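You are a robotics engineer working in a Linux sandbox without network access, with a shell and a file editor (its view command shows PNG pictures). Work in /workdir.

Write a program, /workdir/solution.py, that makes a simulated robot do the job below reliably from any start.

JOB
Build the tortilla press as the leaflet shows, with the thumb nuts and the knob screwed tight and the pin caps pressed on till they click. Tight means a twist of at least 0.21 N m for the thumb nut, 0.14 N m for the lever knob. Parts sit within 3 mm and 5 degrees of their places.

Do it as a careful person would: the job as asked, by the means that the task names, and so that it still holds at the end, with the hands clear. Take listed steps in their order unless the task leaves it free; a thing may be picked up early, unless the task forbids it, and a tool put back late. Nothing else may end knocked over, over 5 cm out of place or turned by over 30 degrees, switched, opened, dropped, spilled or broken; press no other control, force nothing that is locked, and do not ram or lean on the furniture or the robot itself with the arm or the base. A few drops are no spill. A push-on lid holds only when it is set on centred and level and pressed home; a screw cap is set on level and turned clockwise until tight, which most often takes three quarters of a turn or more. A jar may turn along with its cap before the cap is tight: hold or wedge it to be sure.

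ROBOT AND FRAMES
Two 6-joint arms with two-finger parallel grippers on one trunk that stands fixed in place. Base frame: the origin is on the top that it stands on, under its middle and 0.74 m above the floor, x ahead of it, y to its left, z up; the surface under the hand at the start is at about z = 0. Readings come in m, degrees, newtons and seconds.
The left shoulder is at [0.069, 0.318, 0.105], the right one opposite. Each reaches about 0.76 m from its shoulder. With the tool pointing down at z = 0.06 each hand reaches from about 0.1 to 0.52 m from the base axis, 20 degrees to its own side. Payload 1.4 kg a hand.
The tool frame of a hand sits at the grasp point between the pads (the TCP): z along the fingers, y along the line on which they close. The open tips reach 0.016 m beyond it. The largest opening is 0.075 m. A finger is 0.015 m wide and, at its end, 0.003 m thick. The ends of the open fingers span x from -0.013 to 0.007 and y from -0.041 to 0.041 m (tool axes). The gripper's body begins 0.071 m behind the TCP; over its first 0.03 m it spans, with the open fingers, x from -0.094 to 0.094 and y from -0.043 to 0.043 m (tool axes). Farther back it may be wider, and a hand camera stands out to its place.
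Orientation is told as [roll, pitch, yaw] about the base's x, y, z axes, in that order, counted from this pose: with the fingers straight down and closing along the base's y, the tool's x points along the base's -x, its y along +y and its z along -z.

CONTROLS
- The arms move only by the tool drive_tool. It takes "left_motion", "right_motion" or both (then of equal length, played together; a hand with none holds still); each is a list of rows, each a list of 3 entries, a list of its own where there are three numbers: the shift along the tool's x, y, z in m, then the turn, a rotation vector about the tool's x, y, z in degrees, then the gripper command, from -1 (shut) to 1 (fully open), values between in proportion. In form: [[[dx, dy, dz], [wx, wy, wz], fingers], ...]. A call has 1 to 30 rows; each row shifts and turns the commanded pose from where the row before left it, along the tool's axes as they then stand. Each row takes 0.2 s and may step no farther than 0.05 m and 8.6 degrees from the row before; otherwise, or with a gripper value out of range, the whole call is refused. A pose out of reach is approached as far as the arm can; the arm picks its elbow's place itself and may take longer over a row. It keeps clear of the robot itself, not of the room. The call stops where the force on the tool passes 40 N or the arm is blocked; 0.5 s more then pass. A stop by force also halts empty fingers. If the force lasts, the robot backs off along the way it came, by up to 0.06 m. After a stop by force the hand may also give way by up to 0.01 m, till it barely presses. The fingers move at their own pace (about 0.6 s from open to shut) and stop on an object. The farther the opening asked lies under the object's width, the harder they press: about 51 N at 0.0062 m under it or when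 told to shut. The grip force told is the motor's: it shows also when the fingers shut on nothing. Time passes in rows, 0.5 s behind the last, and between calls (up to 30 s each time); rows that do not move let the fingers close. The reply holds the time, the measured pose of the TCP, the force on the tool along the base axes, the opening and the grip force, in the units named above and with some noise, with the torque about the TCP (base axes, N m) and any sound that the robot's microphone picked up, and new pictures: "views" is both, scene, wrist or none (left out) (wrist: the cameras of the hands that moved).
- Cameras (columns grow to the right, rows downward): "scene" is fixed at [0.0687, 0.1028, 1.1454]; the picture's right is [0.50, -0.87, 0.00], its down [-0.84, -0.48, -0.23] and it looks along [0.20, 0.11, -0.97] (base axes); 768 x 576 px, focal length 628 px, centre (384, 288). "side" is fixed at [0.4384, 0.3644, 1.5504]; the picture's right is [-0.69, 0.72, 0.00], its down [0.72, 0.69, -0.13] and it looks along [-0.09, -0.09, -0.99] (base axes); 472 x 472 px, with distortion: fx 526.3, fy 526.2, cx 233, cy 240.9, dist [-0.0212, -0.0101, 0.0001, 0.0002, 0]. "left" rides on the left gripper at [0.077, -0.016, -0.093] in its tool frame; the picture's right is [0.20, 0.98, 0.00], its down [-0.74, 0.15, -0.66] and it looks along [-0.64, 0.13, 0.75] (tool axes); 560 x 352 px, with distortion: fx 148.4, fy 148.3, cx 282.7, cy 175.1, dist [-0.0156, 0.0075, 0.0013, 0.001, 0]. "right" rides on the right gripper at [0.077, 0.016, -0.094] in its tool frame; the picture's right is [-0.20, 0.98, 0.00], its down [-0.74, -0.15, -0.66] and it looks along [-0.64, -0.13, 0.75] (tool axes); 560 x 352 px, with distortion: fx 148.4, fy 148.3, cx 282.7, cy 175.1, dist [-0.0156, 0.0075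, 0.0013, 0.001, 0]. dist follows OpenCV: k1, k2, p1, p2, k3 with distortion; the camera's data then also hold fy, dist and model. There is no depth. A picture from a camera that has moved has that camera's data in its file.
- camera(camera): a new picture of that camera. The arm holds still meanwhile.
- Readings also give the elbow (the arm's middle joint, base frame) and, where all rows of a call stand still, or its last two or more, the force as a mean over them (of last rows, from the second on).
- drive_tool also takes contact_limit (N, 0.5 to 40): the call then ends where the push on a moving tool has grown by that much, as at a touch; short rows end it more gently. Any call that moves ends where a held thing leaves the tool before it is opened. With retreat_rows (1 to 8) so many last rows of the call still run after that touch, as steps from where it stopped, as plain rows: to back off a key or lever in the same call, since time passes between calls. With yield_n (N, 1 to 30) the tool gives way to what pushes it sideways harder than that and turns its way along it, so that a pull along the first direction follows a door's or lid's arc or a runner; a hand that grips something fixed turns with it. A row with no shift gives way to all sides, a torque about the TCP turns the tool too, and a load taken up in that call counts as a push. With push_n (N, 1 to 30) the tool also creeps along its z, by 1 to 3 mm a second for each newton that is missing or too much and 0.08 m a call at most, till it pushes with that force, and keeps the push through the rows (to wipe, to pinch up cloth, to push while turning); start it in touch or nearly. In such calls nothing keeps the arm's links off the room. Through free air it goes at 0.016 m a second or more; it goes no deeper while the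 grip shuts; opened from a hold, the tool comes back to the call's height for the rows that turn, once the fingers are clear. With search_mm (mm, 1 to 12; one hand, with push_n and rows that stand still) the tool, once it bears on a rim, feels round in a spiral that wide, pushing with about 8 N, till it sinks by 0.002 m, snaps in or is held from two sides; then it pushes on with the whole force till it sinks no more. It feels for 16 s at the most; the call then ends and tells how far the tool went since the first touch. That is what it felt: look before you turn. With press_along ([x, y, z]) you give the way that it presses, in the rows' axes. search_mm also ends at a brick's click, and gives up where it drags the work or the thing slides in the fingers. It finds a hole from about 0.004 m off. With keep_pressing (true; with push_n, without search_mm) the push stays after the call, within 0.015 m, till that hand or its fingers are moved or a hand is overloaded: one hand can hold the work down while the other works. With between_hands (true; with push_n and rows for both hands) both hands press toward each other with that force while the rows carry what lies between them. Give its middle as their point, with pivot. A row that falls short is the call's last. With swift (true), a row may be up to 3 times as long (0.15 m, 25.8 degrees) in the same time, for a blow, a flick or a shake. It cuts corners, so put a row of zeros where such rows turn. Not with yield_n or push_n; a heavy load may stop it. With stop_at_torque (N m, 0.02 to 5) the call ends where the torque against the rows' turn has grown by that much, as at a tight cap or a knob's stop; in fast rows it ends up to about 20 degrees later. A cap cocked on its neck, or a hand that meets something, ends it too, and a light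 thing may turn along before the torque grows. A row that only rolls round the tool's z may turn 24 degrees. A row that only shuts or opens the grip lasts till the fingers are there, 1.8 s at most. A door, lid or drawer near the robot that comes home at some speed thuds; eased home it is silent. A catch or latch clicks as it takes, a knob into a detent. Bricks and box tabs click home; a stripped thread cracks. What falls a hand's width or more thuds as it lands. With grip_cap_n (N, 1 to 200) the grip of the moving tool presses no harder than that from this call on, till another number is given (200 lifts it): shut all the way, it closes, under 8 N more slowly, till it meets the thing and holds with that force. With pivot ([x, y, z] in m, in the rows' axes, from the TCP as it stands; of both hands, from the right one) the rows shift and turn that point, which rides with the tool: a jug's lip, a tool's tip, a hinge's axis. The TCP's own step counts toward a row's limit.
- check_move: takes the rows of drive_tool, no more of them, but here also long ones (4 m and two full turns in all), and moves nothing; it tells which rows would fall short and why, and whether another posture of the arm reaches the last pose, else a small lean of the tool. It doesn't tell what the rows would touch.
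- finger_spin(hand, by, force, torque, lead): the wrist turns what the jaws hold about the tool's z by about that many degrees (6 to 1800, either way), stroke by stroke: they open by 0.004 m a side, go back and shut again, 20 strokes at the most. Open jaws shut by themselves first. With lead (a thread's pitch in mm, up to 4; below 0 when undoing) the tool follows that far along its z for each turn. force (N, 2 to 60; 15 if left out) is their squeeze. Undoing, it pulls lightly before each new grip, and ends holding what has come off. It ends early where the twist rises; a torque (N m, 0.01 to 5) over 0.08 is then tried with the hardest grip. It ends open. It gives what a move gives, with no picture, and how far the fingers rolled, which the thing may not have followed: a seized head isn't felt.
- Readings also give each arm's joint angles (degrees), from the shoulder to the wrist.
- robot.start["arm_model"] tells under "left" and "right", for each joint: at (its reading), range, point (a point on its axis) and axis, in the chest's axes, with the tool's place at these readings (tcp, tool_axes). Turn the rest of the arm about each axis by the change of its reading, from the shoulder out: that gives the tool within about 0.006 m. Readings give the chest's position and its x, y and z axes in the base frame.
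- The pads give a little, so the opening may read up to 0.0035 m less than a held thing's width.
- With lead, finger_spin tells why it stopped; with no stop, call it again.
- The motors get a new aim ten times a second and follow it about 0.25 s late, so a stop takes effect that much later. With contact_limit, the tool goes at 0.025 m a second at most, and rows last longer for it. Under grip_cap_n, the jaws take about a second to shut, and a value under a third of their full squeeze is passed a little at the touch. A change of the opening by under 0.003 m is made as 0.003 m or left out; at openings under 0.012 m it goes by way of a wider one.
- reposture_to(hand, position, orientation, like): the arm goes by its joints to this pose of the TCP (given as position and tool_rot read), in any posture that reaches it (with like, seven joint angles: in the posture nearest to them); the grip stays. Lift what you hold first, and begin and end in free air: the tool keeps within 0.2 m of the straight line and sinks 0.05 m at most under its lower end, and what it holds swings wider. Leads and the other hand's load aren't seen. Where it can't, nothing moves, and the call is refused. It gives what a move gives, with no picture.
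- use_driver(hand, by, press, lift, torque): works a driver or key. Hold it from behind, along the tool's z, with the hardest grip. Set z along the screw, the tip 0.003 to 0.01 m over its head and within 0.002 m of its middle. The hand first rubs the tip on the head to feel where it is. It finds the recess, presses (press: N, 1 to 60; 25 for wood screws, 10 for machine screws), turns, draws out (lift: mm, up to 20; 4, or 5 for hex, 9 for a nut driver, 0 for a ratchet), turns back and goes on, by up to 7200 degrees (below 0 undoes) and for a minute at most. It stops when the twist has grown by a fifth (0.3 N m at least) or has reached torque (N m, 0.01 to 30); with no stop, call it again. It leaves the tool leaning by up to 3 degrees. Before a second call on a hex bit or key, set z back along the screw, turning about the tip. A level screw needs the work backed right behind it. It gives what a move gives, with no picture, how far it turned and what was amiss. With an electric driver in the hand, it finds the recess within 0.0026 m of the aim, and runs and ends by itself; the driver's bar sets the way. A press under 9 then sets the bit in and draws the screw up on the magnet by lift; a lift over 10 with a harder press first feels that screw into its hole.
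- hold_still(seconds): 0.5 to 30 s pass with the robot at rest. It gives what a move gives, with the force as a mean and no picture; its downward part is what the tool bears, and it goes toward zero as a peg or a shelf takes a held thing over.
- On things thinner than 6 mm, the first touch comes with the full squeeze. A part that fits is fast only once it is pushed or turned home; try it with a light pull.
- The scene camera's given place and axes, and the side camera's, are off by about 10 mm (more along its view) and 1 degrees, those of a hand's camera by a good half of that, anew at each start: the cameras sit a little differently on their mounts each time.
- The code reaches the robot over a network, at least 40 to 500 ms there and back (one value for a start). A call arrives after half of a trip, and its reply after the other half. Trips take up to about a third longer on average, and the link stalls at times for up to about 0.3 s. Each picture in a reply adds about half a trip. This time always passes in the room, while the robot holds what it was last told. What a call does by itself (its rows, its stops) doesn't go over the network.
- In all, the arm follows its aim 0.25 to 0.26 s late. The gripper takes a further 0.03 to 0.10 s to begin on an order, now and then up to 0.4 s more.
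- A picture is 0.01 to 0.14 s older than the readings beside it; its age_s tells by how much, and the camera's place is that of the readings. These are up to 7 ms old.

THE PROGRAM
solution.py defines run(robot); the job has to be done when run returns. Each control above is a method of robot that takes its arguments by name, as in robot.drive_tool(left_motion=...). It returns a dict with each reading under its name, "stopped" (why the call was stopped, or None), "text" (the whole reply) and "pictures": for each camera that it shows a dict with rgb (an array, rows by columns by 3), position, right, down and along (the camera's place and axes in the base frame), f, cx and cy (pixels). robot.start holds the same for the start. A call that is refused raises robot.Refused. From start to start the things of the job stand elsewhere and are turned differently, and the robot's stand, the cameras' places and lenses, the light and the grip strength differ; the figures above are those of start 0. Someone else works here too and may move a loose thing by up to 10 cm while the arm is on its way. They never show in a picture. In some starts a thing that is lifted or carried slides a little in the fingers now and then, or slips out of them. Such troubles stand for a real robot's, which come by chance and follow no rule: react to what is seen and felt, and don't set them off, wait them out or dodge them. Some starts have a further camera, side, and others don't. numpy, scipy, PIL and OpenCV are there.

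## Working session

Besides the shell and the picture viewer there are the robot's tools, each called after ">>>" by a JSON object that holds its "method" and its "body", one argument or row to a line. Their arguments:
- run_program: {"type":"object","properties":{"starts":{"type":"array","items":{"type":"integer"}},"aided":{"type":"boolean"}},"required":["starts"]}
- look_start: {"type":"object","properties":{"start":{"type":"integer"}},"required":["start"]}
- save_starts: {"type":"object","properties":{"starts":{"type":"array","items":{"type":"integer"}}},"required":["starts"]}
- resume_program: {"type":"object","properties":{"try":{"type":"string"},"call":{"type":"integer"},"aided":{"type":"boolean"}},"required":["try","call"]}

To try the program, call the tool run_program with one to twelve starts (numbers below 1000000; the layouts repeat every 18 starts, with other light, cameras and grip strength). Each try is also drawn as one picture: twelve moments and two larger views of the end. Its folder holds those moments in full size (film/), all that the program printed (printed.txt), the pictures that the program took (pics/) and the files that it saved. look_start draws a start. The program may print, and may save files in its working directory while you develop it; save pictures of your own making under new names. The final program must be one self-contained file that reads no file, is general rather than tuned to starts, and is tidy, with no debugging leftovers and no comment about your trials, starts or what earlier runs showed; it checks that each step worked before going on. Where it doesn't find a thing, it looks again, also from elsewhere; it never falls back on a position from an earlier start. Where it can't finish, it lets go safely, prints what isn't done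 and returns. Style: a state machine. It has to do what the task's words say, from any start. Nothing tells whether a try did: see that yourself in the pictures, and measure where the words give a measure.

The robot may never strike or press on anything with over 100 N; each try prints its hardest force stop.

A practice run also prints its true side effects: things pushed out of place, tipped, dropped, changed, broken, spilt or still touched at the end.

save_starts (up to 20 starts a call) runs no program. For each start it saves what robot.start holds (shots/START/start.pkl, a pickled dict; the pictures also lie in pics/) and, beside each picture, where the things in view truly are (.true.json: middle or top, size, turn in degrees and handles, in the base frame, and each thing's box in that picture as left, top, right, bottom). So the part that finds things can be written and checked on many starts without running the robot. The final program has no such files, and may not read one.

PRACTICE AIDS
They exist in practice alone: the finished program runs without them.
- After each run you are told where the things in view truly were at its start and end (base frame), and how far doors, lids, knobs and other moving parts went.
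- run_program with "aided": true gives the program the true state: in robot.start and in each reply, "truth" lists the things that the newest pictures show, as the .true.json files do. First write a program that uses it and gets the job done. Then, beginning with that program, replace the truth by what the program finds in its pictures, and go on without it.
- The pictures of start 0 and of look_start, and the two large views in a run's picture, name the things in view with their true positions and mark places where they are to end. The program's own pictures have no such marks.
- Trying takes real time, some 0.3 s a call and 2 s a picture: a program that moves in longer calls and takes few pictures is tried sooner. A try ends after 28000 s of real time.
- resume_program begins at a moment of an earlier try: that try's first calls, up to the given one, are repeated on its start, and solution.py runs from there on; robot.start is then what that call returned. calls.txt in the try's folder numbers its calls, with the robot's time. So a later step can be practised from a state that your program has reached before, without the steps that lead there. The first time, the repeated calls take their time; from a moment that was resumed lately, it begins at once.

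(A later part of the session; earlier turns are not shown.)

```bash
cd /workdir; cut -c1-260 runs/025_start13/log.txt | head -120; grep -i "click\|sound" runs/025_start13/log.txt runs/025_start13/calls.txt | cut -c1-300 | head; cat dev/x10.py
```

```text
[122 0s] restored /workdir/runs/021_start13/cp0122_265.00.pkl
[122 0s] CHOICE hinge cap right 0.9154605280570067 [   0.    -15.77    9.36 -112.24  112.24   26.95] [  0.   0.  -0.   0. -15.   0.]
[123 269s] drive_tool r n=17 p=[ 372.13 -139.77   57.74] lag=[-1.19 -1.19  2.28] dq=[ 0.14 -0.2  -0.37  0.57 -0.25  0.41] F=[3.5, 1.7, 0.6] M=[0.01, 0.05, 0.0] w=35.5/0.0   
[124 269s] picture right
[124 269s]    see base OK 0.54/912 d [-0.2  0.1  0.7  0.1  0.  -0. ] sd [0.27 0.43 0.28 0.12 0.1  0.14] 0.12s
[124 269s]    see nut OK 0.46/160 d [-0.3 -0.6 -0.2 -0.   0.  -0. ] sd [0.25 0.3  0.41 0.11 0.13 0.15] 0.09s
[124 269s]    see cap OK 0.41/99 0.43/99 d [-0.5  0.3  0.   0.  -0.   0. ] sd [0.29 0.45 0.3  0.12 0.11 0.99] 0.07s
[124 269s]    see leaflet OK 0.52/178 d [-0.3 -0.1  1.2 -0.  -0.2  0. ] sd [0.43 0.39 0.34 0.1  0.09 0.14] 0.05s
[125 274s] drive_tool r n=14 p=[ 370.17 -138.69   47.32] lag=[-2.46 -0.82 -1.21] dq=[ 0.15 -0.09  0.34 -0.13  0.03  0.29] F=[0.0, 0.7, -0.6] M=[0.01, 0.01, -0.02] w=35.5/0.0   
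[126 277s] drive_tool r n=14 p=[ 372.75 -137.87   49.21] lag=[ 0.14 -0.02  0.69] dq=[ 0.19 -0.13  0.17 -0.06 -0.12  0.39] F=[-0.5, 0.1, -0.1] M=[-0.01, 0.02, -0.04] w=35.5/0.2   
[127 277s] picture right
[127 277s]    see cap OK 0.40/101 0.40/100 d [ 0.1  0.  -0.1  0.   0.  -0.1] sd [0.27 0.45 0.32 0.13 0.12 0.89] 0.12s
[128 279s] drive_tool r n=4 p=[ 373.92 -137.52   26.86] lag=[ 1.49 -0.01  3.41] dq=[ 0.16 -0.35 -0.33  0.4  -0.23  0.38] F=[1.5, 0.4, 1.3] M=[-0.06, 0.12, -0.07] w=35.5/0.0   
[129 282s] drive_tool r n=14 p=[ 372.27 -137.62   20.02] lag=[-0.3   0.12 -0.41] dq=[ 0.19 -0.14  0.33 -0.2   0.01  0.17] F=[-1.4, -0.5, -1.2] M=[-0.02, -0.02, 0.0] w=35.5/0.0   
[130 284s] drive_tool r n=2 p=[ 372.24 -137.64   20.12] lag=[-0.16  0.12  0.02] dq=[ 0.21 -0.16  0.34 -0.19  0.    0.19] F=[0.1, 0.5, 0.2] M=[0.02, -0.05, 0.0] w=21.1/58.3   
[131 286s] drive_tool r n=6 p=[ 371.73 -137.58   52.35] lag=[-0.39 -0.03 -2.84] dq=[ 0.2   0.29  0.46 -0.33 -0.02  0.34] F=[0.8, 0.2, -1.1] M=[0.02, -0.08, 0.0] w=21.1/58.2   
[132 286s] picture right
[132 286s]    see cap OK 0.27/68 0.27/69 d [ 0.   0.   0.   0.5  0.  -0. ] sd [0.31 0.6  0.49 1.39 0.7  0.71] 0.10s
[133 288s] drive_tool r n=8 p=[430.05  -1.66  72.08] lag=[-2.17 -1.02  1.62] dq=[ 0.07 -0.67  0.82 -0.1   0.44  0.6 ] F=[-2.6, -2.7, -1.3] M=[0.02, 0.03, 0.0] w=21.1/57.9   
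[134 288s] picture right
[134 288s]    see base OK 0.37/1353 0.37/1314 d [ 0.  -0.1  0.2 -0.1  0.1 -0.2] sd [0.2  0.27 0.19 0.13 0.1  0.1 ] 0.33s
[134 288s]    see hinge OK 0.38/127 d [-0.1 -0.2 -0.   0.  -0.  -0.1] sd [0.19 0.31 0.26 0.15 0.13 0.12] 0.05s
[134 288s]    see cap OK 0.22/69 0.23/68 d [ 0.   0.  -0.1  0.4 -0.   0. ] sd [0.29 0.57 0.46 1.28 0.69 0.7 ] 0.08s
[135 293s] drive_tool r n=14 p=[431.25  -0.28  70.35] lag=[-0.4   0.06 -0.21] dq=[ 0.27  0.03  0.09  0.18 -0.15  0.36] F=[-1.2, -0.7, -1.4] M=[0.07, -0.03, -0.01] w=21.1/57.6   
[136 293s] picture right
[136 293s]    see base OK 0.37/1315 0.36/1305 d [ 0.4 -0.2  0.3 -0.1  0.  -0. ] sd [0.19 0.25 0.17 0.11 0.09 0.09] 0.29s
[136 293s]    see hinge OK 0.39/125 d [ 0.1 -0.2 -0.   0.  -0.  -0. ] sd [0.18 0.29 0.23 0.14 0.13 0.11] 0.04s
[136 293s]    see cap NO 0.20/69 0.21/68 d [ 0.   0.  -0.   0.3  0.   0. ] sd [0.29 0.57 0.46 1.28 0.69 0.7 ] 0.07s
[137 297s] drive_tool r n=14 p=[431.39   0.84  71.97] lag=[0.59 0.1  1.5 ] dq=[ 0.22 -0.1   0.03  0.13 -0.15  0.35] F=[-0.5, -0.7, 0.3] M=[-0.03, -0.01, 0.05] w=21.1/58.0   
[138 300s] drive_tool r n=14 p=[430.55   1.    69.4 ] lag=[-0.11  0.09 -1.1 ] dq=[0.17 0.01 0.15 0.05 0.1  0.08] F=[-0.7, 0.5, -0.7] M=[0.0, -0.02, 0.04] w=21.1/58.2   
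[139 304s] drive_tool r n=14 p=[430.67  -0.01  69.35] lag=[-0.41 -0.41 -1.2 ] dq=[ 0.2   0.07  0.22  0.09 -0.02  0.19] F=[-1.0, -0.8, -0.5] M=[0.0, -0.03, 0.02] w=21.1/58.3   
[140 304s] picture right
[140 304s]    see base OK 0.35/1310 0.36/1285 d [-0.4  0.1  0.3  0.   0.   0. ] sd [0.19 0.24 0.17 0.11 0.08 0.08] 0.33s
[140 304s]    see hinge OK 0.38/123 d [-0.1  0.1  0.  -0.  -0.   0. ] sd [0.18 0.28 0.22 0.13 0.12 0.11] 0.05s
[140 304s]    see cap OK 0.21/69 0.22/68 d [ 0.   0.1  0.   0.3 -0.   0. ] sd [0.27 0.56 0.45 1.21 0.68 0.69] 0.07s
[141 308s] drive_tool r n=14 p=[432.63  -0.01  72.82] lag=[0.38 1.18 2.26] dq=[ 0.32 -0.18  0.2  -0.17 -0.14  0.33] F=[4.7, 3.7, 1.7] M=[-0.03, 0.05, 0.08] w=21.1/57.9   
[142 312s] drive_tool r n=14 p=[431.49  -0.59  71.69] lag=[ 0.38 -0.82  1.06] dq=[ 0.11 -0.19  0.04  0.13  0.1   0.31] F=[3.7, 4.3, 1.1] M=[-0.09, 0.06, -0.01] w=21.1/58.2   
[143 315s] drive_tool r n=14 p=[431.74  -1.96  68.75] lag=[-0.52 -0.73 -1.94] dq=[ 0.19 -0.14  0.37 -0.07 -0.16  0.36] F=[-1.6, -0.4, -1.2] M=[0.04, -0.01, 0.02] w=21.1/57.8   
[144 317s] hold_still {'seconds': 0.5}  
[144 317s] CHECKPOINT cap hover
[145 319s] drive_tool r n=8 p=[430.55   9.66  70.22] lag=[-0.03 -0.26 -0.42] dq=[ 0.12 -0.26  0.62 -0.32  0.02  0.25] F=[5.7, 3.4, 0.4] M=[-0.02, 0.08, 0.03] w=21.1/58.1   
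[146 321s] drive_tool r n=8 p=[429.65  18.28  70.21] lag=[ 0.31 -3.23 -0.54] dq=[ 0.01 -0.2   0.35  0.41 -0.49  0.29] F=[-1.3, -1.9, -0.6] M=[0.05, -0.02, 0.01] w=21.1/58.3   
[147 324s] drive_tool r n=8 p=[429.85  18.57  70.31] lag=[ 0.52 -2.95 -0.39] dq=[ 0.08 -0.21  0.37  0.31 -0.67  0.27] F=[0.0, -0.8, -0.3] M=[-0.01, 0.0, 0.04] w=21.1/58.0   
[148 326s] drive_tool r n=8 p=[429.14  19.61  70.3 ] lag=[  0.99 -11.77  -3.92] dq=[-0.37 -0.07  0.35  1.72 -1.71  0.31] F=[0.4, -2.2, 0.7] M=[-0.03, 0.0, -0.01] w=21.1/58.2   
[148 326s] SHORT -0.09217034136372355
[149 326s] picture right
[149 326s]    see base OK 0.36/1233 0.37/1232 d [-0.4  0.8  0.5  0.   0.   0.1] sd [0.2  0.26 0.18 0.13 0.09 0.1 ] 0.20s
[149 326s]    see cap OK 0.21/70 0.25/55 d [ 0.   0.   0.   0.3 -0.   0. ] sd [0.26 0.54 0.43 1.14 0.68 0.68] 0.05s
[150 326s] picture left
[150 326s]    see base OK 0.37/597 0.38/601 d [-0.1 -0.4  0.2 -0.1 -0.  -0. ] sd [0.18 0.21 0.25 0.09 0.09 0.08] 0.31s
[150 326s]    see pin OK 0.34/34 0.35/35 d [-0. -0.  0.  0.  0.  0.] sd [0.17 0.23 0.48 0.9  0.6  0.24] 0.04s
[150 326s] CAP [-0.32 -0.87 -0.85 -0.15  0.27 -0.1 ] PIN [-0.18  1.35 -1.16  0.54 15.17  0.11]
[150 326s] TRUTH {'name': 'pivot pin', 'centre': [0.376, 0.227, 0.011], 'size': [0.022, 0.022, 0.07], 'yaw': 49.0, 'tilt': 90, 'foot_top_z': [0.0, 0.022]}
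[150 326s] TRUTH {'name': 'pivot pin', 'centre': [0.428, 0.056, 0.061], 'size': [0.022, 0.022, 0.07], 'yaw': -174.0, 'tilt': 90, 'foot_top_z': [0.048, 0.075]}
[150 326s] TRUTH {'name': 'pin cap', 'centre': [0.261, -0.109, 0.011], 'size': [0.022, 0.022, 0.018], 'yaw': -24.0, 'tilt': 90, 'foot_top_z': [0.0, 0.022]}
[150 326s] TRUTH {'name': 'pin cap', 'centre': [0.432, 0.024, 0.061], 'size': [0.022, 0.022, 0.018], 'yaw': -1.0, 'tilt': 88, 'foot_top_z': [0.048, 0.075]}
[151 328s] hold_still {'seconds': 0.5}  
[151 328s] CHECKPOINT cap loose
[152 330s] drive_tool l n=5 p=[428.29  87.41  71.18] lag=[-1.97 12.09 -5.98] dq=[0.57 0.16 0.3  1.22 2.66 0.14] F=[-1.8, 3.1, -0.1] M=[0.06, -0.05, -0.02] w=20.9/57.6 r n=5 p=[429.37  18.83  70.12] lag=[  1.34 -13.72  -5.31] dq=[-0.48  0.08  0.26  2.07 -1.97  
[152 330s] F 2 CAP [-0.43 -0.75 -0.49 -0.15  0.36 -0.06] PIN [-0.02  0.48 -0.89  0.28 14.98 -0.15]
[152 330s] TRUTH {'name': 'pivot pin', 'centre': [0.376, 0.227, 0.011], 'size': [0.022, 0.022, 0.07], 'yaw': 49.0, 'tilt': 90, 'foot_top_z': [0.0, 0.022]}
[152 330s] TRUTH {'name': 'pivot pin', 'centre': [0.428, 0.056, 0.062], 'size': [0.022, 0.022, 0.07], 'yaw': -174.0, 'tilt': 90, 'foot_top_z': [0.048, 0.075]}
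[152 330s] TRUTH {'name': 'pin cap', 'centre': [0.261, -0.109, 0.011], 'size': [0.022, 0.022, 0.018], 'yaw': -24.0, 'tilt': 90, 'foot_top_z': [0.0, 0.022]}
[152 330s] TRUTH {'name': 'pin cap', 'centre': [0.432, 0.024, 0.062], 'size': [0.022, 0.022, 0.018], 'yaw': -1.0, 'tilt': 88, 'foot_top_z': [0.048, 0.075]}
[153 332s] drive_tool l n=5 p=[428.27  86.44  70.94] lag=[ -2.96  20.07 -10.62] dq=[ 1.12  0.27  0.52  2.14  4.15 -0.04] F=[-1.6, 4.8, -0.9] M=[0.04, -0.01, -0.02] w=20.9/58.1 r n=5 p=[429.38  19.77  70.01] lag=[  3.44 -25.85 -10.54] dq=[-1.1   0.01  0.79  3.2
[153 332s] F 4 CAP [-0.35  0.24 -0.53  0.2   0.23  0.01] PIN [-0.14 -0.55 -1.03 -0.07 15.24  0.05]
[153 332s] TRUTH {'name': 'pivot pin', 'centre': [0.376, 0.227, 0.011], 'size': [0.022, 0.022, 0.07], 'yaw': 49.0, 'tilt': 90, 'foot_top_z': [0.0, 0.022]}
[153 332s] TRUTH {'name': 'pivot pin', 'centre': [0.428, 0.056, 0.061], 'size': [0.022, 0.022, 0.07], 'yaw': -173.0, 'tilt': 90, 'foot_top_z': [0.048, 0.075]}
[153 332s] TRUTH {'name': 'pin cap', 'centre': [0.261, -0.109, 0.011], 'size': [0.022, 0.022, 0.018], 'yaw': -24.0, 'tilt': 90, 'foot_top_z': [0.0, 0.022]}
[153 332s] TRUTH {'name': 'pin cap', 'centre': [0.432, 0.024, 0.061], 'size': [0.022, 0.022, 0.018], 'yaw': -1.0, 'tilt': 89, 'foot_top_z': [0.048, 0.075]}
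[154 333s] drive_tool l n=5 p=[428.48  85.89  71.64] lag=[ -3.93  27.63 -14.6 ] dq=[1.54 0.44 0.35 3.38 5.91 0.28] F=[-2.8, 6.9, -0.8] M=[0.06, -0.03, -0.04] w=20.9/58.2 r n=5 p=[429.1   20.25  70.8 ] lag=[  4.99 -37.49 -15.24] dq=[-1.59 -0.1   1.12  4.81 -5.4
[154 333s] F 6 CAP [-0.37  0.78  0.36  0.44  0.17  0.08] PIN [-0.04 -1.14 -0.29 -0.23 15.24 -0.22]
[154 333s] TRUTH {'name': 'pivot pin', 'centre': [0.376, 0.227, 0.011], 'size': [0.022, 0.022, 0.07], 'yaw': 49.0, 'tilt': 90, 'foot_top_z': [0.0, 0.022]}
[154 333s] TRUTH {'name': 'pivot pin', 'centre': [0.428, 0.056, 0.062], 'size': [0.022, 0.022, 0.07], 'yaw': -173.0, 'tilt': 90, 'foot_top_z': [0.048, 0.076]}
[154 333s] TRUTH {'name': 'pin cap', 'centre': [0.261, -0.109, 0.011], 'size': [0.022, 0.022, 0.018], 'yaw': -24.0, 'tilt': 90, 'foot_top_z': [0.0, 0.022]}
[154 333s] TRUTH {'name': 'pin cap', 'centre': [0.432, 0.024, 0.062], 'size': [0.022, 0.022, 0.018], 'yaw': 0.0, 'tilt': 89, 'foot_top_z': [0.048, 0.075]}
[155 335s] drive_tool l n=5 p=[428.35  85.47  71.54] lag=[ -4.76  35.54 -19.61] dq=[2.03 0.23 0.95 3.97 7.59 0.02] F=[1.1, 8.4, 0.3] M=[0.18, 0.05, -0.05] w=20.9/57.7 r n=5 p=[429.32  20.84  70.5 ] lag=[  7.95 -49.38 -21.45] dq=[-2.18 -0.02  1.4   6.29 -7.28  
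[155 335s] F 8 CAP [-0.21  1.38  0.04  0.58  0.1   0.2 ] PIN [-0.13 -1.6  -0.34 -0.47 15.23  0.05]
[155 335s] TRUTH {'name': 'pivot pin', 'centre': [0.376, 0.227, 0.011], 'size': [0.022, 0.022, 0.07], 'yaw': 49.0, 'tilt': 90, 'foot_top_z': [0.0, 0.022]}
[155 335s] TRUTH {'name': 'pivot pin', 'centre': [0.428, 0.056, 0.061], 'size': [0.022, 0.022, 0.07], 'yaw': -172.0, 'tilt': 90, 'foot_top_z': [0.048, 0.075]}
[155 335s] TRUTH {'name': 'pin cap', 'centre': [0.261, -0.109, 0.011], 'size': [0.022, 0.022, 0.018], 'yaw': -24.0, 'tilt': 90, 'foot_top_z': [0.0, 0.022]}
[155 335s] TRUTH {'name': 'pin cap', 'centre': [0.432, 0.024, 0.061], 'size': [0.022, 0.022, 0.018], 'yaw': 0.0, 'tilt': 89, 'foot_top_z': [0.048, 0.075]}
[156 337s] drive_tool l n=5 p=[428.35  84.91  71.72] lag=[ -5.08  43.5  -24.55] dq=[2.56 0.36 0.99 5.07 9.29 0.18] F=[0.2, 9.2, 0.2] M=[0.16, 0.02, -0.07] w=20.9/58.2 r n=5 p=[428.45  22.19  71.19] lag=[ 10.61 -60.7  -27.02] dq=[-2.84 -0.03  1.59  7.92 -8.73  
[156 337s] F 10 CAP [-0.75  2.89  1.01  1.06  0.34  0.13] PIN [-0.23 -2.18 -0.1  -0.66 15.31 -0.07]
[156 337s] TRUTH {'name': 'pivot pin', 'centre': [0.376, 0.227, 0.011], 'size': [0.022, 0.022, 0.07], 'yaw': 49.0, 'tilt': 90, 'foot_top_z': [0.0, 0.022]}
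[156 337s] TRUTH {'name': 'pivot pin', 'centre': [0.428, 0.056, 0.062], 'size': [0.022, 0.022, 0.07], 'yaw': -172.0, 'tilt': 89, 'foot_top_z': [0.048, 0.076]}
[156 337s] TRUTH {'name': 'pin cap', 'centre': [0.261, -0.109, 0.011], 'size': [0.022, 0.022, 0.018], 'yaw': -24.0, 'tilt': 90, 'foot_top_z': [0.0, 0.022]}
[156 337s] TRUTH {'name': 'pin cap', 'centre': [0.432, 0.024, 0.062], 'size': [0.022, 0.022, 0.018], 'yaw': 1.0, 'tilt': 89, 'foot_top_z': [0.048, 0.075]}
[157 338s] drive_tool l n=5 p=[428.38  84.49  71.81] lag=[ -5.35  50.99 -29.8 ] dq=[ 3.03  0.47  1.05  6.17 11.01  0.08] F=[-1.1, 11.6, 0.2] M=[0.18, -0.02, -0.01] w=20.9/58.0 r n=5 p=[428.4   23.15  71.27] lag=[ 13.52 -70.99 -33.45] dq=[ -3.32   0.     1.86  
[157 338s] F 12 CAP [-0.67  3.89  1.16  1.34  0.38  0.04] PIN [-0.24 -2.64  0.02 -0.79 15.49  0.06]
[157 338s] TRUTH {'name': 'pivot pin', 'centre': [0.376, 0.227, 0.011], 'size': [0.022, 0.022, 0.07], 'yaw': 49.0, 'tilt': 90, 'foot_top_z': [0.0, 0.022]}
[157 338s] TRUTH {'name': 'pivot pin', 'centre': [0.428, 0.056, 0.062], 'size': [0.022, 0.022, 0.07], 'yaw': -171.0, 'tilt': 89, 'foot_top_z': [0.048, 0.076]}
[157 338s] TRUTH {'name': 'pin cap', 'centre': [0.261, -0.109, 0.011], 'size': [0.022, 0.022, 0.018], 'yaw': -24.0, 'tilt': 90, 'foot_top_z': [0.0, 0.022]}
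[157 338s] TRUTH {'name': 'pin cap', 'centre': [0.432, 0.024, 0.062], 'size': [0.022, 0.022, 0.018], 'yaw': 2.0, 'tilt': 89, 'foot_top_z': [0.048, 0.075]}
[158 340s] drive_tool l n=5 p=[428.56  83.88  72.19] lag=[ -5.32  61.75 -37.81] dq=[ 3.71  0.59  1.15  7.77 13.64  0.15] F=[-1.9, 16.0, -0.6] M=[0.27, -0.04, -0.09] w=20.9/58.2 r n=5 p=[428.21  24.65  71.85] lag=[ 19.14 -86.49 -43.34] dq=[ -4.15   0.14   1.99 
[158 340s] F 15 CAP [-0.66  5.46  1.84  1.75  0.44  0.41] PIN [-0.14 -3.29  0.47 -0.99 15.58  0.04]
[158 340s] TRUTH {'name': 'pivot pin', 'centre': [0.376, 0.227, 0.011], 'size': [0.022, 0.022, 0.07], 'yaw': 49.0, 'tilt': 90, 'foot_top_z': [0.0, 0.022]}
[158 340s] TRUTH {'name': 'pivot pin', 'centre': [0.429, 0.056, 0.062], 'size': [0.022, 0.022, 0.07], 'yaw': -171.0, 'tilt': 89, 'foot_top_z': [0.048, 0.076]}
[158 340s] TRUTH {'name': 'pin cap', 'centre': [0.261, -0.109, 0.011], 'size': [0.022, 0.022, 0.018], 'yaw': -24.0, 'tilt': 90, 'foot_top_z': [0.0, 0.022]}
[158 340s] TRUTH {'name': 'pin cap', 'centre': [0.432, 0.025, 0.062], 'size': [0.022, 0.022, 0.018], 'yaw': 3.0, 'tilt': 89, 'foot_top_z': [0.049, 0.076]}
[159 342s] drive_tool l n=5 p=[428.85  82.67  72.89] lag=[ -4.44  71.77 -45.94] dq=[ 4.33  0.7   1.14  9.33 16.36  0.29] F=[-3.6, 18.2, -0.6] M=[0.25, -0.04, -0.06] w=20.9/58.3 r n=5 p=[428.39  25.45  72.85] lag=[  26.05 -101.88  -53.51] dq=[ -4.94   0.28   2.
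[159 342s] F 18 CAP [-0.22  6.26  2.77  1.83  0.36  0.69] PIN [ 0.   -4.55  1.21 -1.17 15.48 -0.15]
[159 342s] TRUTH {'name': 'pivot pin', 'centre': [0.376, 0.227, 0.011], 'size': [0.022, 0.022, 0.07], 'yaw': 49.0, 'tilt': 90, 'foot_top_z': [0.0, 0.022]}
[159 342s] TRUTH {'name': 'pivot pin', 'centre': [0.429, 0.056, 0.062], 'size': [0.022, 0.022, 0.07], 'yaw': -171.0, 'tilt': 89, 'foot_top_z': [0.048, 0.076]}
[159 342s] TRUTH {'name': 'pin cap', 'centre': [0.261, -0.109, 0.011], 'size': [0.022, 0.022, 0.018], 'yaw': -24.0, 'tilt': 90, 'foot_top_z': [0.0, 0.022]}
[159 342s] TRUTH {'name': 'pin cap', 'centre': [0.432, 0.025, 0.063], 'size': [0.022, 0.022, 0.018], 'yaw': 2.0, 'tilt': 89, 'foot_top_z': [0.049, 0.076]}
[160 344s] drive_tool l n=5 p=[424.91  88.02  70.25] lag=[ -6.26  92.42 -61.07] dq=[ 5.46  0.77  1.38 12.73 21.92  0.74] F=[0.7, 2.5, 0.7] M=[-0.06, 0.03, 0.02] w=20.9/57.8 r n=5 p=[427.24  20.88  70.33] lag=[  35.96 -127.35  -72.13] dq=[ -5.73   0.3    2.81  
[160 344s] PLAN from [ 40.7  29.   -7.9  40.2  15.6 -54.6] now [ 41.2  28.9  -7.6  40.9  13.5 -54.7]
[160 344s]   row 1 [ 46.1  28.7 -10.1  24.4  32.7 -54.5] [399. 138. 138.]
[160 344s]   row 2 [ 46.5  28.7 -10.3  23.3  34.  -54.5] [396. 145. 143.]
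[160 344s]   row 3 [ 46.9  28.6 -10.4  22.2  35.3 -54.5] [392. 152. 148.]
[160 344s]   row 4 [ 46.9  28.6 -10.4  22.2  35.3 -54.5] [392. 152. 148.]
[160 344s]   row 5 [ 46.9  28.6 -10.4  22.2  35.3 -54.5] [392. 152. 148.]
[160 344s] PLAN from [ -16.6   36.1  -14.1   75.3  -24.9 -109.3] now [ -16.4   36.1  -14.1   76.7  -23.1 -108.9]
[160 344s]   row 1 [ -21.2   35.3  -15.3   65.3  -42.5 -109.6] [430.   3. 126.]
[160 344s]   row 2 [ -21.5   35.3  -15.4   64.6  -43.8 -109.7] [429.  -2. 130.]
[160 344s]   row 3 [ -21.9   35.3  -15.5   63.9  -45.1 -109.7] [428.  -6. 134.]
[160 344s]   row 4 [ -21.9   35.3  -15.5   63.9  -45.1 -109.7] [428.  -6. 134.]
[160 344s]   row 5 [ -21.9   35.3  -15.5   63.9  -45.1 -109.7] [428.  -6. 134.]
[160 344s] F 22 CAP [-2.38  1.48  0.17 -0.3   0.    0.75] PIN [-3.59  1.55 -1.91  0.87 15.89 -0.46]
def run(robot):
    rig=restore(robot); left,right=rig.arms; pin=left.held; base=rig.fitted['base']
    arm,cap,anchor,seat,hover=fetch(rig,'hinge cap',[right],park=False)
    rig.align(arm,anchor,hover,0.7*MM,base); rig.job=(arm,cap,anchor,seat); checkpoint(rig,rig,'cap hover')
    way=anchor.pose[:3,1]
    L('SHORT',rig.shove(arm,rig.holding_at(arm,anchor.pose@seat),way,1.6)/MM)
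    rig.look(arm,cap,base); rig.look(left,pin,base); L('CAP',mmdeg(inv(anchor.pose@seat)@cap.pose),'PIN',mmdeg(inv(anchor.pose@STEP['hinge pin'].seat)@pin.pose)); truth_report(rig,'cap','pin')
    checkpoint(rig,rig,'cap loose')
    for f in (2,4,6,8,10,12,15,18,22,26):
        T=rig.holding_at(arm,anchor.pose@seat); qs={right:rig.reach(right,T),left:rig.reach(left,rig.holding_at(left,anchor.pose@rig.job0))} if 0 else {right:rig.reach(right,T),left:DEV.setdefault('ql',left.q)}
        plans={a:[(x,a.opening) for x in np.linspace(a.aim,a.command(qs[a],way*s),4)[1:]]+[(a.command(qs[a],way*s),a.opening)]*2 for a,s in((right,f),(left,-f-1))}
        st=rig.drive(plans); L('F',f,'CAP',mmdeg(inv(anchor.pose@seat)@cap.pose),'PIN',mmdeg(inv(anchor.pose@STEP['hinge pin'].seat)@pin.pose)); truth_report(rig,'cap','pin')
        if st or 'click' in rig.reply['text']: print(rig.reply['text'][-300:]); break
    plans={a:[(x,a.opening) for x in np.linspace(a.aim,a.command(qs[a]),10)[1:]] for a in rig.arms}; rig.drive(plans); truth_report(rig,'cap','pin')
    rig.look(arm,cap,base); rig.look(left,pin,base); checkpoint(rig,rig,'cap pressed')
```

```bash
cd /workdir; cat src/s1_math.py src/s2_shapes.py
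```

```text
"""Builds the tortilla press with two arms.

The parts are found in the pictures by fitting edge models of them. One Kalman filter holds the
places of the parts together with the errors of the arms and cameras. A planner picks hands, grips
and paths, and a state machine goes through the leaflet's steps, checking each one.

Lengths are in m and angles in degrees, but the part drawings are in mm and twists hold radians.
"""
import itertools
from collections import namedtuple

import cv2
import numpy as np
from scipy.sparse.csgraph import dijkstra
from scipy.spatial import cKDTree
from scipy.spatial.distance import cdist
from scipy.spatial.transform import Rotation

MM = 0.001
DEG = np.pi / 180
X, Y, Z = np.eye(3)


class Trouble(Exception):
    """A step did not go as planned."""


# ---------------------------------------------------------------------------------------------
# Poses
# ---------------------------------------------------------------------------------------------

def norm(v):
    return np.linalg.norm(v, axis=-1)


def unit(v):
    return v / np.maximum(norm(v), 1e-12)[..., None]


def grid(*axes):
    return np.stack(np.meshgrid(*axes, indexing="ij"), -1).reshape(-1, len(axes))


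def pose(R=None, p=(0, 0, 0)):
    T = np.eye(4)
    if R is not None:
        T[:3, :3] = R
    T[:3, 3] = p
    return T


def shift(x=0.0, y=0.0, z=0.0):
    return pose(None, (x, y, z))


def turn(axis, degrees):
    """Poses turned about axis number 0, 1 or 2; takes one angle or an array of them."""
    a = np.radians(degrees)
    i, j = (axis + 1) % 3, (axis + 2) % 3
    T = np.zeros(np.shape(a) + (4, 4))
    T[..., axis, axis] = T[..., 3, 3] = 1
    T[..., i, i] = T[..., j, j] = np.cos(a)
    T[..., j, i] = np.sin(a)
    T[..., i, j] = -T[..., j, i]
    return T


def inv(T):
    U = np.zeros_like(T)
    U[..., :3, :3] = np.swapaxes(T[..., :3, :3], -1, -2)
    U[..., :3, 3] = -(U[..., :3, :3] @ T[..., :3, 3:])[..., 0]
    U[..., 3, 3] = 1
    return U


def apply(T, points):
    """Moves a point or a list of points by a pose, or by each of a stack of poses."""
    points = np.asarray(points, float)
    origin = T[..., :3, 3] if points.ndim == 1 else T[..., None, :3, 3]
    return points @ np.swapaxes(T[..., :3, :3], -1, -2) + origin


def twist(d):
    """The pose of a shift and a rotation vector; takes one or a stack."""
    d = np.asarray(d, float)
    if d.ndim == 1:
        return pose(cv2.Rodrigues(d[3:])[0], d[:3])
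    T = np.tile(np.eye(4), (len(d), 1, 1))
    T[:, :3, :3] = Rotation.from_rotvec(d[:, 3:]).as_matrix()
    T[:, :3, 3] = d[:, :3]
    return T


def untwist(T):
    return np.r_[T[:3, 3], Rotation.from_matrix(T[:3, :3]).as_rotvec()]


def adjoint(T):
    R, (x, y, z) = T[:3, :3], T[:3, 3]
    A = np.zeros((6, 6))
    A[:3, :3] = A[3:, 3:] = R
    A[:3, 3:] = np.array([[0, -z, y], [z, 0, -x], [-y, x, 0]]) @ R
    return A


def between(A, B, shares):
    """Poses on the straight way from A to B."""
    return A @ twist(np.outer(shares, untwist(inv(A) @ B)))


def apart(A, B):
    """The distance and the angle between two poses."""
    d = untwist(inv(A) @ B)
    return norm(d[:3]), norm(d[3:]) / DEG


def heading(T):
    return np.degrees(np.arctan2(T[1, 0], T[0, 0]))


def spread(mm, degrees):
    """The covariance of a twist from its deviations, each one number or three."""
    return np.diag(np.r_[np.ones(3) * mm * MM, np.ones(3) * degrees * DEG] ** 2)


# ---------------------------------------------------------------------------------------------
# Part drawings (mm). x runs from the lever bracket to the hinge, y along the pins, z up.
# ---------------------------------------------------------------------------------------------

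SMOOTH, CREASE, LINE = 0, 1, 2
AXES = {"z": [0, 1, 2], "y": [1, 2, 0]}


def ring(outline, level, axis="z"):
    """A flat outline set at a level: (x, y) points along z, or (z, x) points along y."""
    return np.c_[outline, np.full(len(outline), level)][:, AXES[axis]]


def disc(radius, centre=(0, 0), corners=24):
    a = (np.arange(corners) + 0.5) * 2 * np.pi / corners
    return np.c_[np.cos(a), np.sin(a)] * radius * 2 / (1 + np.cos(np.pi / corners)) + centre


def octagon(across):
    points = disc(1, corners=8)
    return points / points.max() * across / 2


def oblong(u0, u1, v0, v1, radius=0):
    corners = ((u1, v1, -1, -1), (u0, v1, 1, -1), (u0, v0, 1, 1), (u1, v0, -1, 1))
    points = []
    for k, ((u, v, su, sv), r) in enumerate(zip(corners, np.broadcast_to(radius, 4))):
        a = np.radians(90 * k + np.linspace(0, 90, 5 if r else 1))
        points += list(np.c_[u + r * (su + np.cos(a)), v + r * (sv + np.sin(a))])
    return np.array(points)


class Shape:
    """Convex solids, with points sampled along their edges and a box round each."""

    def __init__(self, step=1.5):
        self.step = step
        self.samples, self.solids, self.boxes = [], [], []

    def edges(self, starts, ends, faces_a, faces_b, kinds, fillets=0.0):
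        kinds, fillets = np.broadcast_to(kinds, len(starts)), np.broadcast_to(fillets, len(starts))
        for a, b, face_a, face_b, kind, fillet in zip(starts, ends, faces_a, faces_b, kinds, fillets):
            length = norm(b - a)
            count = max(1, round(length / self.step))
            shares = (np.arange(count)[:, None] + 0.5) / count
            common = np.r_[(b - a) / length, face_a, face_b, kind, length / count * MM, fillet * MM]
            self.samples.append(np.c_[(a + (b - a) * shares) * MM, np.tile(common, (count, 1))])
        return self

    def loft(self, rings, fillet=0.0, sharp=40, unseen=(), rounding=0.0):
        """A solid through rings of points; those numbered in unseen show no edge."""
        G = np.array(rings, float)
        H = np.roll(G, -1, 1)
        centre = G.mean((0, 1))
        sides = unit(np.cross(H[1:] - G[:-1], G[1:] - H[:-1]))
        outward = (G[1:] + H[1:] + G[:-1] + H[:-1]) / 4 - centre
        sides *= np.sign((outward * sides).sum((1, 2)))[:, None, None]
        ends = [unit(np.cross(G[i] - G[i].mean(0), H[i] - G[i].mean(0)).sum(0)) for i in (0, -1)]
        ends = [e * np.sign(e @ (G[i].mean(0) - centre)) for e, i in zip(ends, (0, -1))]
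        faces = [np.broadcast_to(ends[0], G[0].shape), *sides, np.broadcast_to(ends[1], G[0].shape)]
        runs = [(G[i], H[i], faces[i], faces[i + 1]) for i in range(len(G)) if i not in unseen]
        runs += [(G[i], G[i + 1], side, np.roll(side, 1, 0)) for i, side in enumerate(sides)]
        for a, b, face_a, face_b in runs:
            bend = (face_a * face_b).sum(1)
            self.edges(a, b, face_a, face_b, (bend < np.cos(sharp * DEG)) * CREASE, (bend < 0.3) * fillet)
        hull = G.reshape(-1, 3) * MM
        normals = np.vstack([sides.reshape(-1, 3), ends])
        low, high = hull.min(0), hull.max(0)
        middle = (low + high) / 2
        self.solids.append((normals, (hull @ normals.T).max(0), middle, norm(hull - middle).max()))
        self.boxes.append((middle, (high - low) / 2, rounding * MM))
        return self

    def prism(self, outline, a, b, axis="z", **options):
        return self.loft([ring(outline, a, axis), ring(outline, b, axis)], **options)

    def lathe(self, profile, centre=(0, 0), axis="z", **options):
        rounding = max(r for r, _ in profile) if axis == "z" else 0
        rings = [ring(disc(r, centre), level, axis) for r, level in profile]
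        return self.loft(rings, rounding=rounding, **options)

    def circle(self, radius, centre, level, facing, axis="z", kind=CREASE, corners=24):
        """The rim of a hole, or a drawn line, on a flat face."""
        G = ring(disc(radius, centre, corners), level, axis)
        face = ring(np.zeros((corners, 2)), facing, axis)
        return self.edges(G, np.roll(G, -1, 0), face, face, kind)

    def join(self, other, T):
        """Adds the edges and solids of another shape, standing at T."""
        R = T[:3, :3].T
        self.samples.append(np.c_[apply(T, other.points), other.tangents @ R, other.faces_a @ R,
                                  other.faces_b @ R, other.kinds, other.lengths, other.fillets])
        self.solids += [(normals @ R, offsets + normals @ R @ T[:3, 3], apply(T, middle), radius)
                        for normals, offsets, middle, radius in other.solids]
        return self

    def done(self):
        table = np.vstack(self.samples)
        self.points, self.tangents, self.faces_a, self.faces_b = np.split(table[:, :12], 4, 1)
        self.kinds, self.lengths, self.fillets = table[:, 12:].T
        self.low, self.high = self.points.min(0), self.points.max(0)
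        self.middle = (self.low + self.high) / 2
        self.radius = norm(self.points - self.middle).max()
        cells = np.round(self.points / min(0.014, self.radius / 2))
        self.skeleton = self.points[np.unique(cells, axis=0, return_index=True)[1]]
        return self

    def facing(self, eye):
        """Which samples lie on an outline or a crease as seen from eye."""
        sight = eye - self.points
        a, b = (sight * self.faces_a).sum(1) > 0, (sight * self.faces_b).sum(1) > 0
        return np.flatnonzero((a != b) | (a & (self.kinds != SMOOTH)))

    def rounded(self, chosen, eye):
        """Where on their fillets the chosen samples show."""
        points, face_a, face_b = self.points[chosen], self.faces_a[chosen], self.faces_b[chosen]
        a, b = (((eye - points) * face).sum(1, keepdims=True) for face in (face_a, face_b))
        normals = unit(np.where(a * b > 0, face_a + face_b, face_a * np.abs(b) + face_b * np.abs(a)))
        return points + self.fillets[chosen, None] * (normals - face_a - face_b)

    def hides(self, eye, points, grow=-0.2 * MM):
        """Which points the solids, grown a little, hide from eye."""
        far = norm(points - eye)
        rays = (points - eye) / far[:, None]
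        hidden = np.zeros(len(points), bool)
        for normals, offsets, middle, radius in self.solids:
            along = rays @ (middle - eye)
            passing = ((middle - eye) ** 2).sum() - along ** 2 < (radius + 2 * abs(grow)) ** 2
            i = np.flatnonzero(passing & (along - radius < far) & ~hidden)
            if len(i):
                rate = rays[i] @ normals.T
                at = (offsets + grow - normals @ eye) / np.where(np.abs(rate) < 1e-9, 1e-9, rate)
                enter = np.maximum(np.where(rate < 0, at, -1).max(1), 0)
                hidden[i] = enter < np.minimum(np.where(rate >= 0, at, 9).min(1), far[i] - 0.3 * MM)
        return hidden


BOARD_TOP, STUD_TOP, FOOT = 26.0, 41.0, 4.0
FORK_X, FORK_STUD_Y, FORK_HOLE_Z = -118.0, 57.0, 78.0
HINGE_X, HINGE_STUD_Y, HINGE_HOLE_Z = 118.0, 68.0, 36.0
EAR_INSIDE, EAR_OUTSIDE, EAR_ABOVE_HOLE = 14.9, 18.7, 13.0
PLATE_HOLE_X, RIB_TOP, PEGS_X, PEG_TOP = 118.0, 50.0, -10.0, 62.0
PAD_TOP = 17.0
LEVER_HOLE_X, LEVER_HOLE_Z, LEVER_TOP, LEVER_STUD_X, LEVER_STUD_TOP = -110.0, 11.0, 22.0, 106.5, 33.0
SHANK, PIN_HEAD, CAP_LENGTH = 53.0, 17.0, 18.0
STUDS = [(x, side * y) for x, y in ((FORK_X, FORK_STUD_Y), (HINGE_X, HINGE_STUD_Y))
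         for side in (1, -1)]


def stud(shape, centre, bottom, top, radius=2.8):
    profile = [(radius, bottom), (radius, top - 1), (radius - 0.8, top)]
    return shape.lathe(profile, centre, sharp=95, unseen=(0,))


def draw_base():
    shape = Shape(2.5).prism(oblong(-145.1, 145.1, -95.2, 95.2, 4.5), -0.8, BOARD_TOP, fillet=3)
    shape.circle(82, (0, 0), BOARD_TOP, 1, kind=LINE, corners=96)
    for centre in STUDS:
        stud(shape, centre, BOARD_TOP, STUD_TOP)
    return shape


def draw_bracket(reach, stud_y, hole_z):
    shape = Shape().prism(oblong(-18, 18, -reach, reach, 5.2), 0.6, FOOT)
    ear = oblong(FOOT, hole_z + EAR_ABOVE_HOLE, -13.8, 13.8, (4.7, 0, 0, 4.7))
    for side in (-1, 1):
        shape.circle(3.8, (0, side * stud_y), FOOT, 1)
        shape.prism(ear, side * EAR_INSIDE, side * EAR_OUTSIDE, "y")
        shape.circle(4.8, (hole_z, 0), side * EAR_INSIDE, -side, "y")
        shape.circle(4.8, (hole_z, 0), side * EAR_OUTSIDE, side, "y")
    return shape


def draw_plate():
    shape = Shape(2).prism(oblong(-90, 90, -90, 90, 12), 0.9, 17.2, rounding=12)
    shape.prism(oblong(18, RIB_TOP, -75, 132, (4.7, 4.7, 0, 4.7)), -14.1, 14.1, "y", fillet=0.6)
    for side in (-1, 1):
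        shape.circle(4.4, (HINGE_HOLE_Z, PLATE_HOLE_X), side * 14.1, side, "y")
        stud(shape, (PEGS_X + side * 25, 0), RIB_TOP, PEG_TOP, 3.75)
    return shape


def draw_lever():
    shape = Shape().prism(oblong(0.4, LEVER_TOP + 0.2, -123.5, 123.5, 5), -14, 14, "y", fillet=0.5)
    for side in (-1, 1):
        shape.circle(4.3, (LEVER_HOLE_Z, LEVER_HOLE_X), side * 14, side, "y")
    return stud(shape, (LEVER_STUD_X, 0), LEVER_TOP, LEVER_STUD_TOP)


def draw_pad():
    shape = Shape().prism(oblong(-40, 40, -14, 14, 5), 0.7, PAD_TOP, rounding=5)
    return shape.circle(4.65, (-25, 0), PAD_TOP, 1).circle(4.65, (25, 0), PAD_TOP, 1)


def draw_nut():
    shape = Shape().lathe([(13.75, 5), (13.75, 14.6)], fillet=0.75)
    return shape.lathe([(8.5, 0.4), (8.5, 5)], unseen=(1,)).circle(3.1, (0, 0), 15.2, 1, corners=12)


def draw_knob():
    head = [(17.7, 16.3), (17.7, 28.2), (16.5, 30.6), (9.2, 33.7), (1, 34)]
    return Shape().lathe([(10.6, 0.3), (10.6, 16.3)], unseen=(1,)).lathe(head, sharp=70, fillet=0.6)


def draw_pin():
    """Its origin lies under the head; the shank points along -y."""
    shape = Shape().prism(octagon(21.8), 0, PIN_HEAD, "y", fillet=0.9)
    return shape.lathe([(3.9, 0), (3.9, -45), (2.2, -SHANK)], axis="y", unseen=(0,))


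def draw_cap():
    """Its origin lies in the mouth, which faces +y."""
    return Shape().prism(octagon(22), -CAP_LENGTH, 0, "y", fillet=0.9).circle(5.2, (0, 0), 0, 1, "y")


def draw_rest():
    shape = Shape().prism(oblong(-45, 45, -12, 12), 0.7, 8, unseen=(1,))
    for a, b in ((-45, -33.5), (-26.5, 26.5), (33.5, 45)):
        shape.prism(oblong(a, b, -12, 12), 8, 13, unseen=(0,))
    return shape


def draw_leaflet():
    return Shape(4).prism(oblong(0, 3, -210, 210), 0, 297)


def draw_stand():
    """The robot's fixed parts in the base frame."""
    shape = Shape(20).lathe([(52, 0), (52, 115)]).lathe([(25, 115), (25, 400)], (-8, 0))
    shape.prism(oblong(-120, 20, -60, 60), 400, 700)
    for y in (-300, 300):
        shape.prism(oblong(22, 98, y - 103, y + 103), 27, 66)
        shape.lathe([(45, 0), (45, 110)], (60, y))
    return shape


SHAPES = {
    "base": draw_base().done(),
    "fork": draw_bracket(73, FORK_STUD_Y, FORK_HOLE_Z).done(),
    "hinge": draw_bracket(83.9, HINGE_STUD_Y, HINGE_HOLE_Z).done(),
    "plate": draw_plate().done(),
    "lever": draw_lever().done(),
    "pad": draw_pad().done(),
    "nut": draw_nut().done(),
    "knob": draw_knob().done(),
    "pin": draw_pin().done(),
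    "cap": draw_cap().done(),
    "rest": draw_rest().done(),
    "leaflet": draw_leaflet().done(),
}
STAND = draw_stand().done()

# The lines of the two fingers that a hand's camera sees, with y counted outward from the pad.
FINGER_LINES = {
    "carrier": ([(5.8, 2.8, 15.8), (6.35, 7.35, -12.3), (5.85, 23.3, -49), (5.1, 24.2, -68)],
                [(5.8, 2.8, 15.8), (3.6, 0.5, 15.9), (-6.7, -0.2, 13), (-59.4, 3.2, -44.1)]),
    "runner": ([(5.8, 2.4, 15.8), (6.05, 7.4, -12.5), (6.3, 24.8, -54.5), (6.4, 24.75, -62.1)],
               [(5.8, 2.4, 15.8), (4.1, 0.2, 15.9), (-9, -0.2, 13), (-57.3, 2.5, -43.8)]),
}
FINGER_SECTIONS = ((16, 2.6, -7), (-12, 7.5, -30), (-51, 24, -64), (-72, 24.5, -80))


def draw_finger_lines(side, opening):
    shape = Shape()
    for name, outward in (("carrier", side), ("runner", -side)):
        for line in FINGER_LINES[name]:
            points = (np.array(line) + Y * opening / MM / 2) * (1, outward, 1)
            front = np.tile(X, (len(points) - 1, 1))
            shape.edges(points[:-1], points[1:], front, front, CREASE)
    return shape.done()


def draw_finger(outward):
    shape = Shape(20)
    rings = [[(6.2, 0, z), (6.2, outward * thick, z), (back, outward * thick * 0.6, z), (back, 0, z)]
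             for z, thick, back in FINGER_SECTIONS]
    for i in range(len(rings) - 1):
        shape.loft(rings[i:i + 2])
    return shape.prism(oblong(-12, 6.5, *sorted((outward * 24, -outward * 38))), -77, -65).done()


FINGERS = {outward: draw_finger(outward) for outward in (-1, 1)}
PALM = Shape(20).prism(oblong(-87, 6.5, -46, 46), -100, -73).lathe([(32, -200), (32, -100)], (-44, 0))
PALM.done()
```

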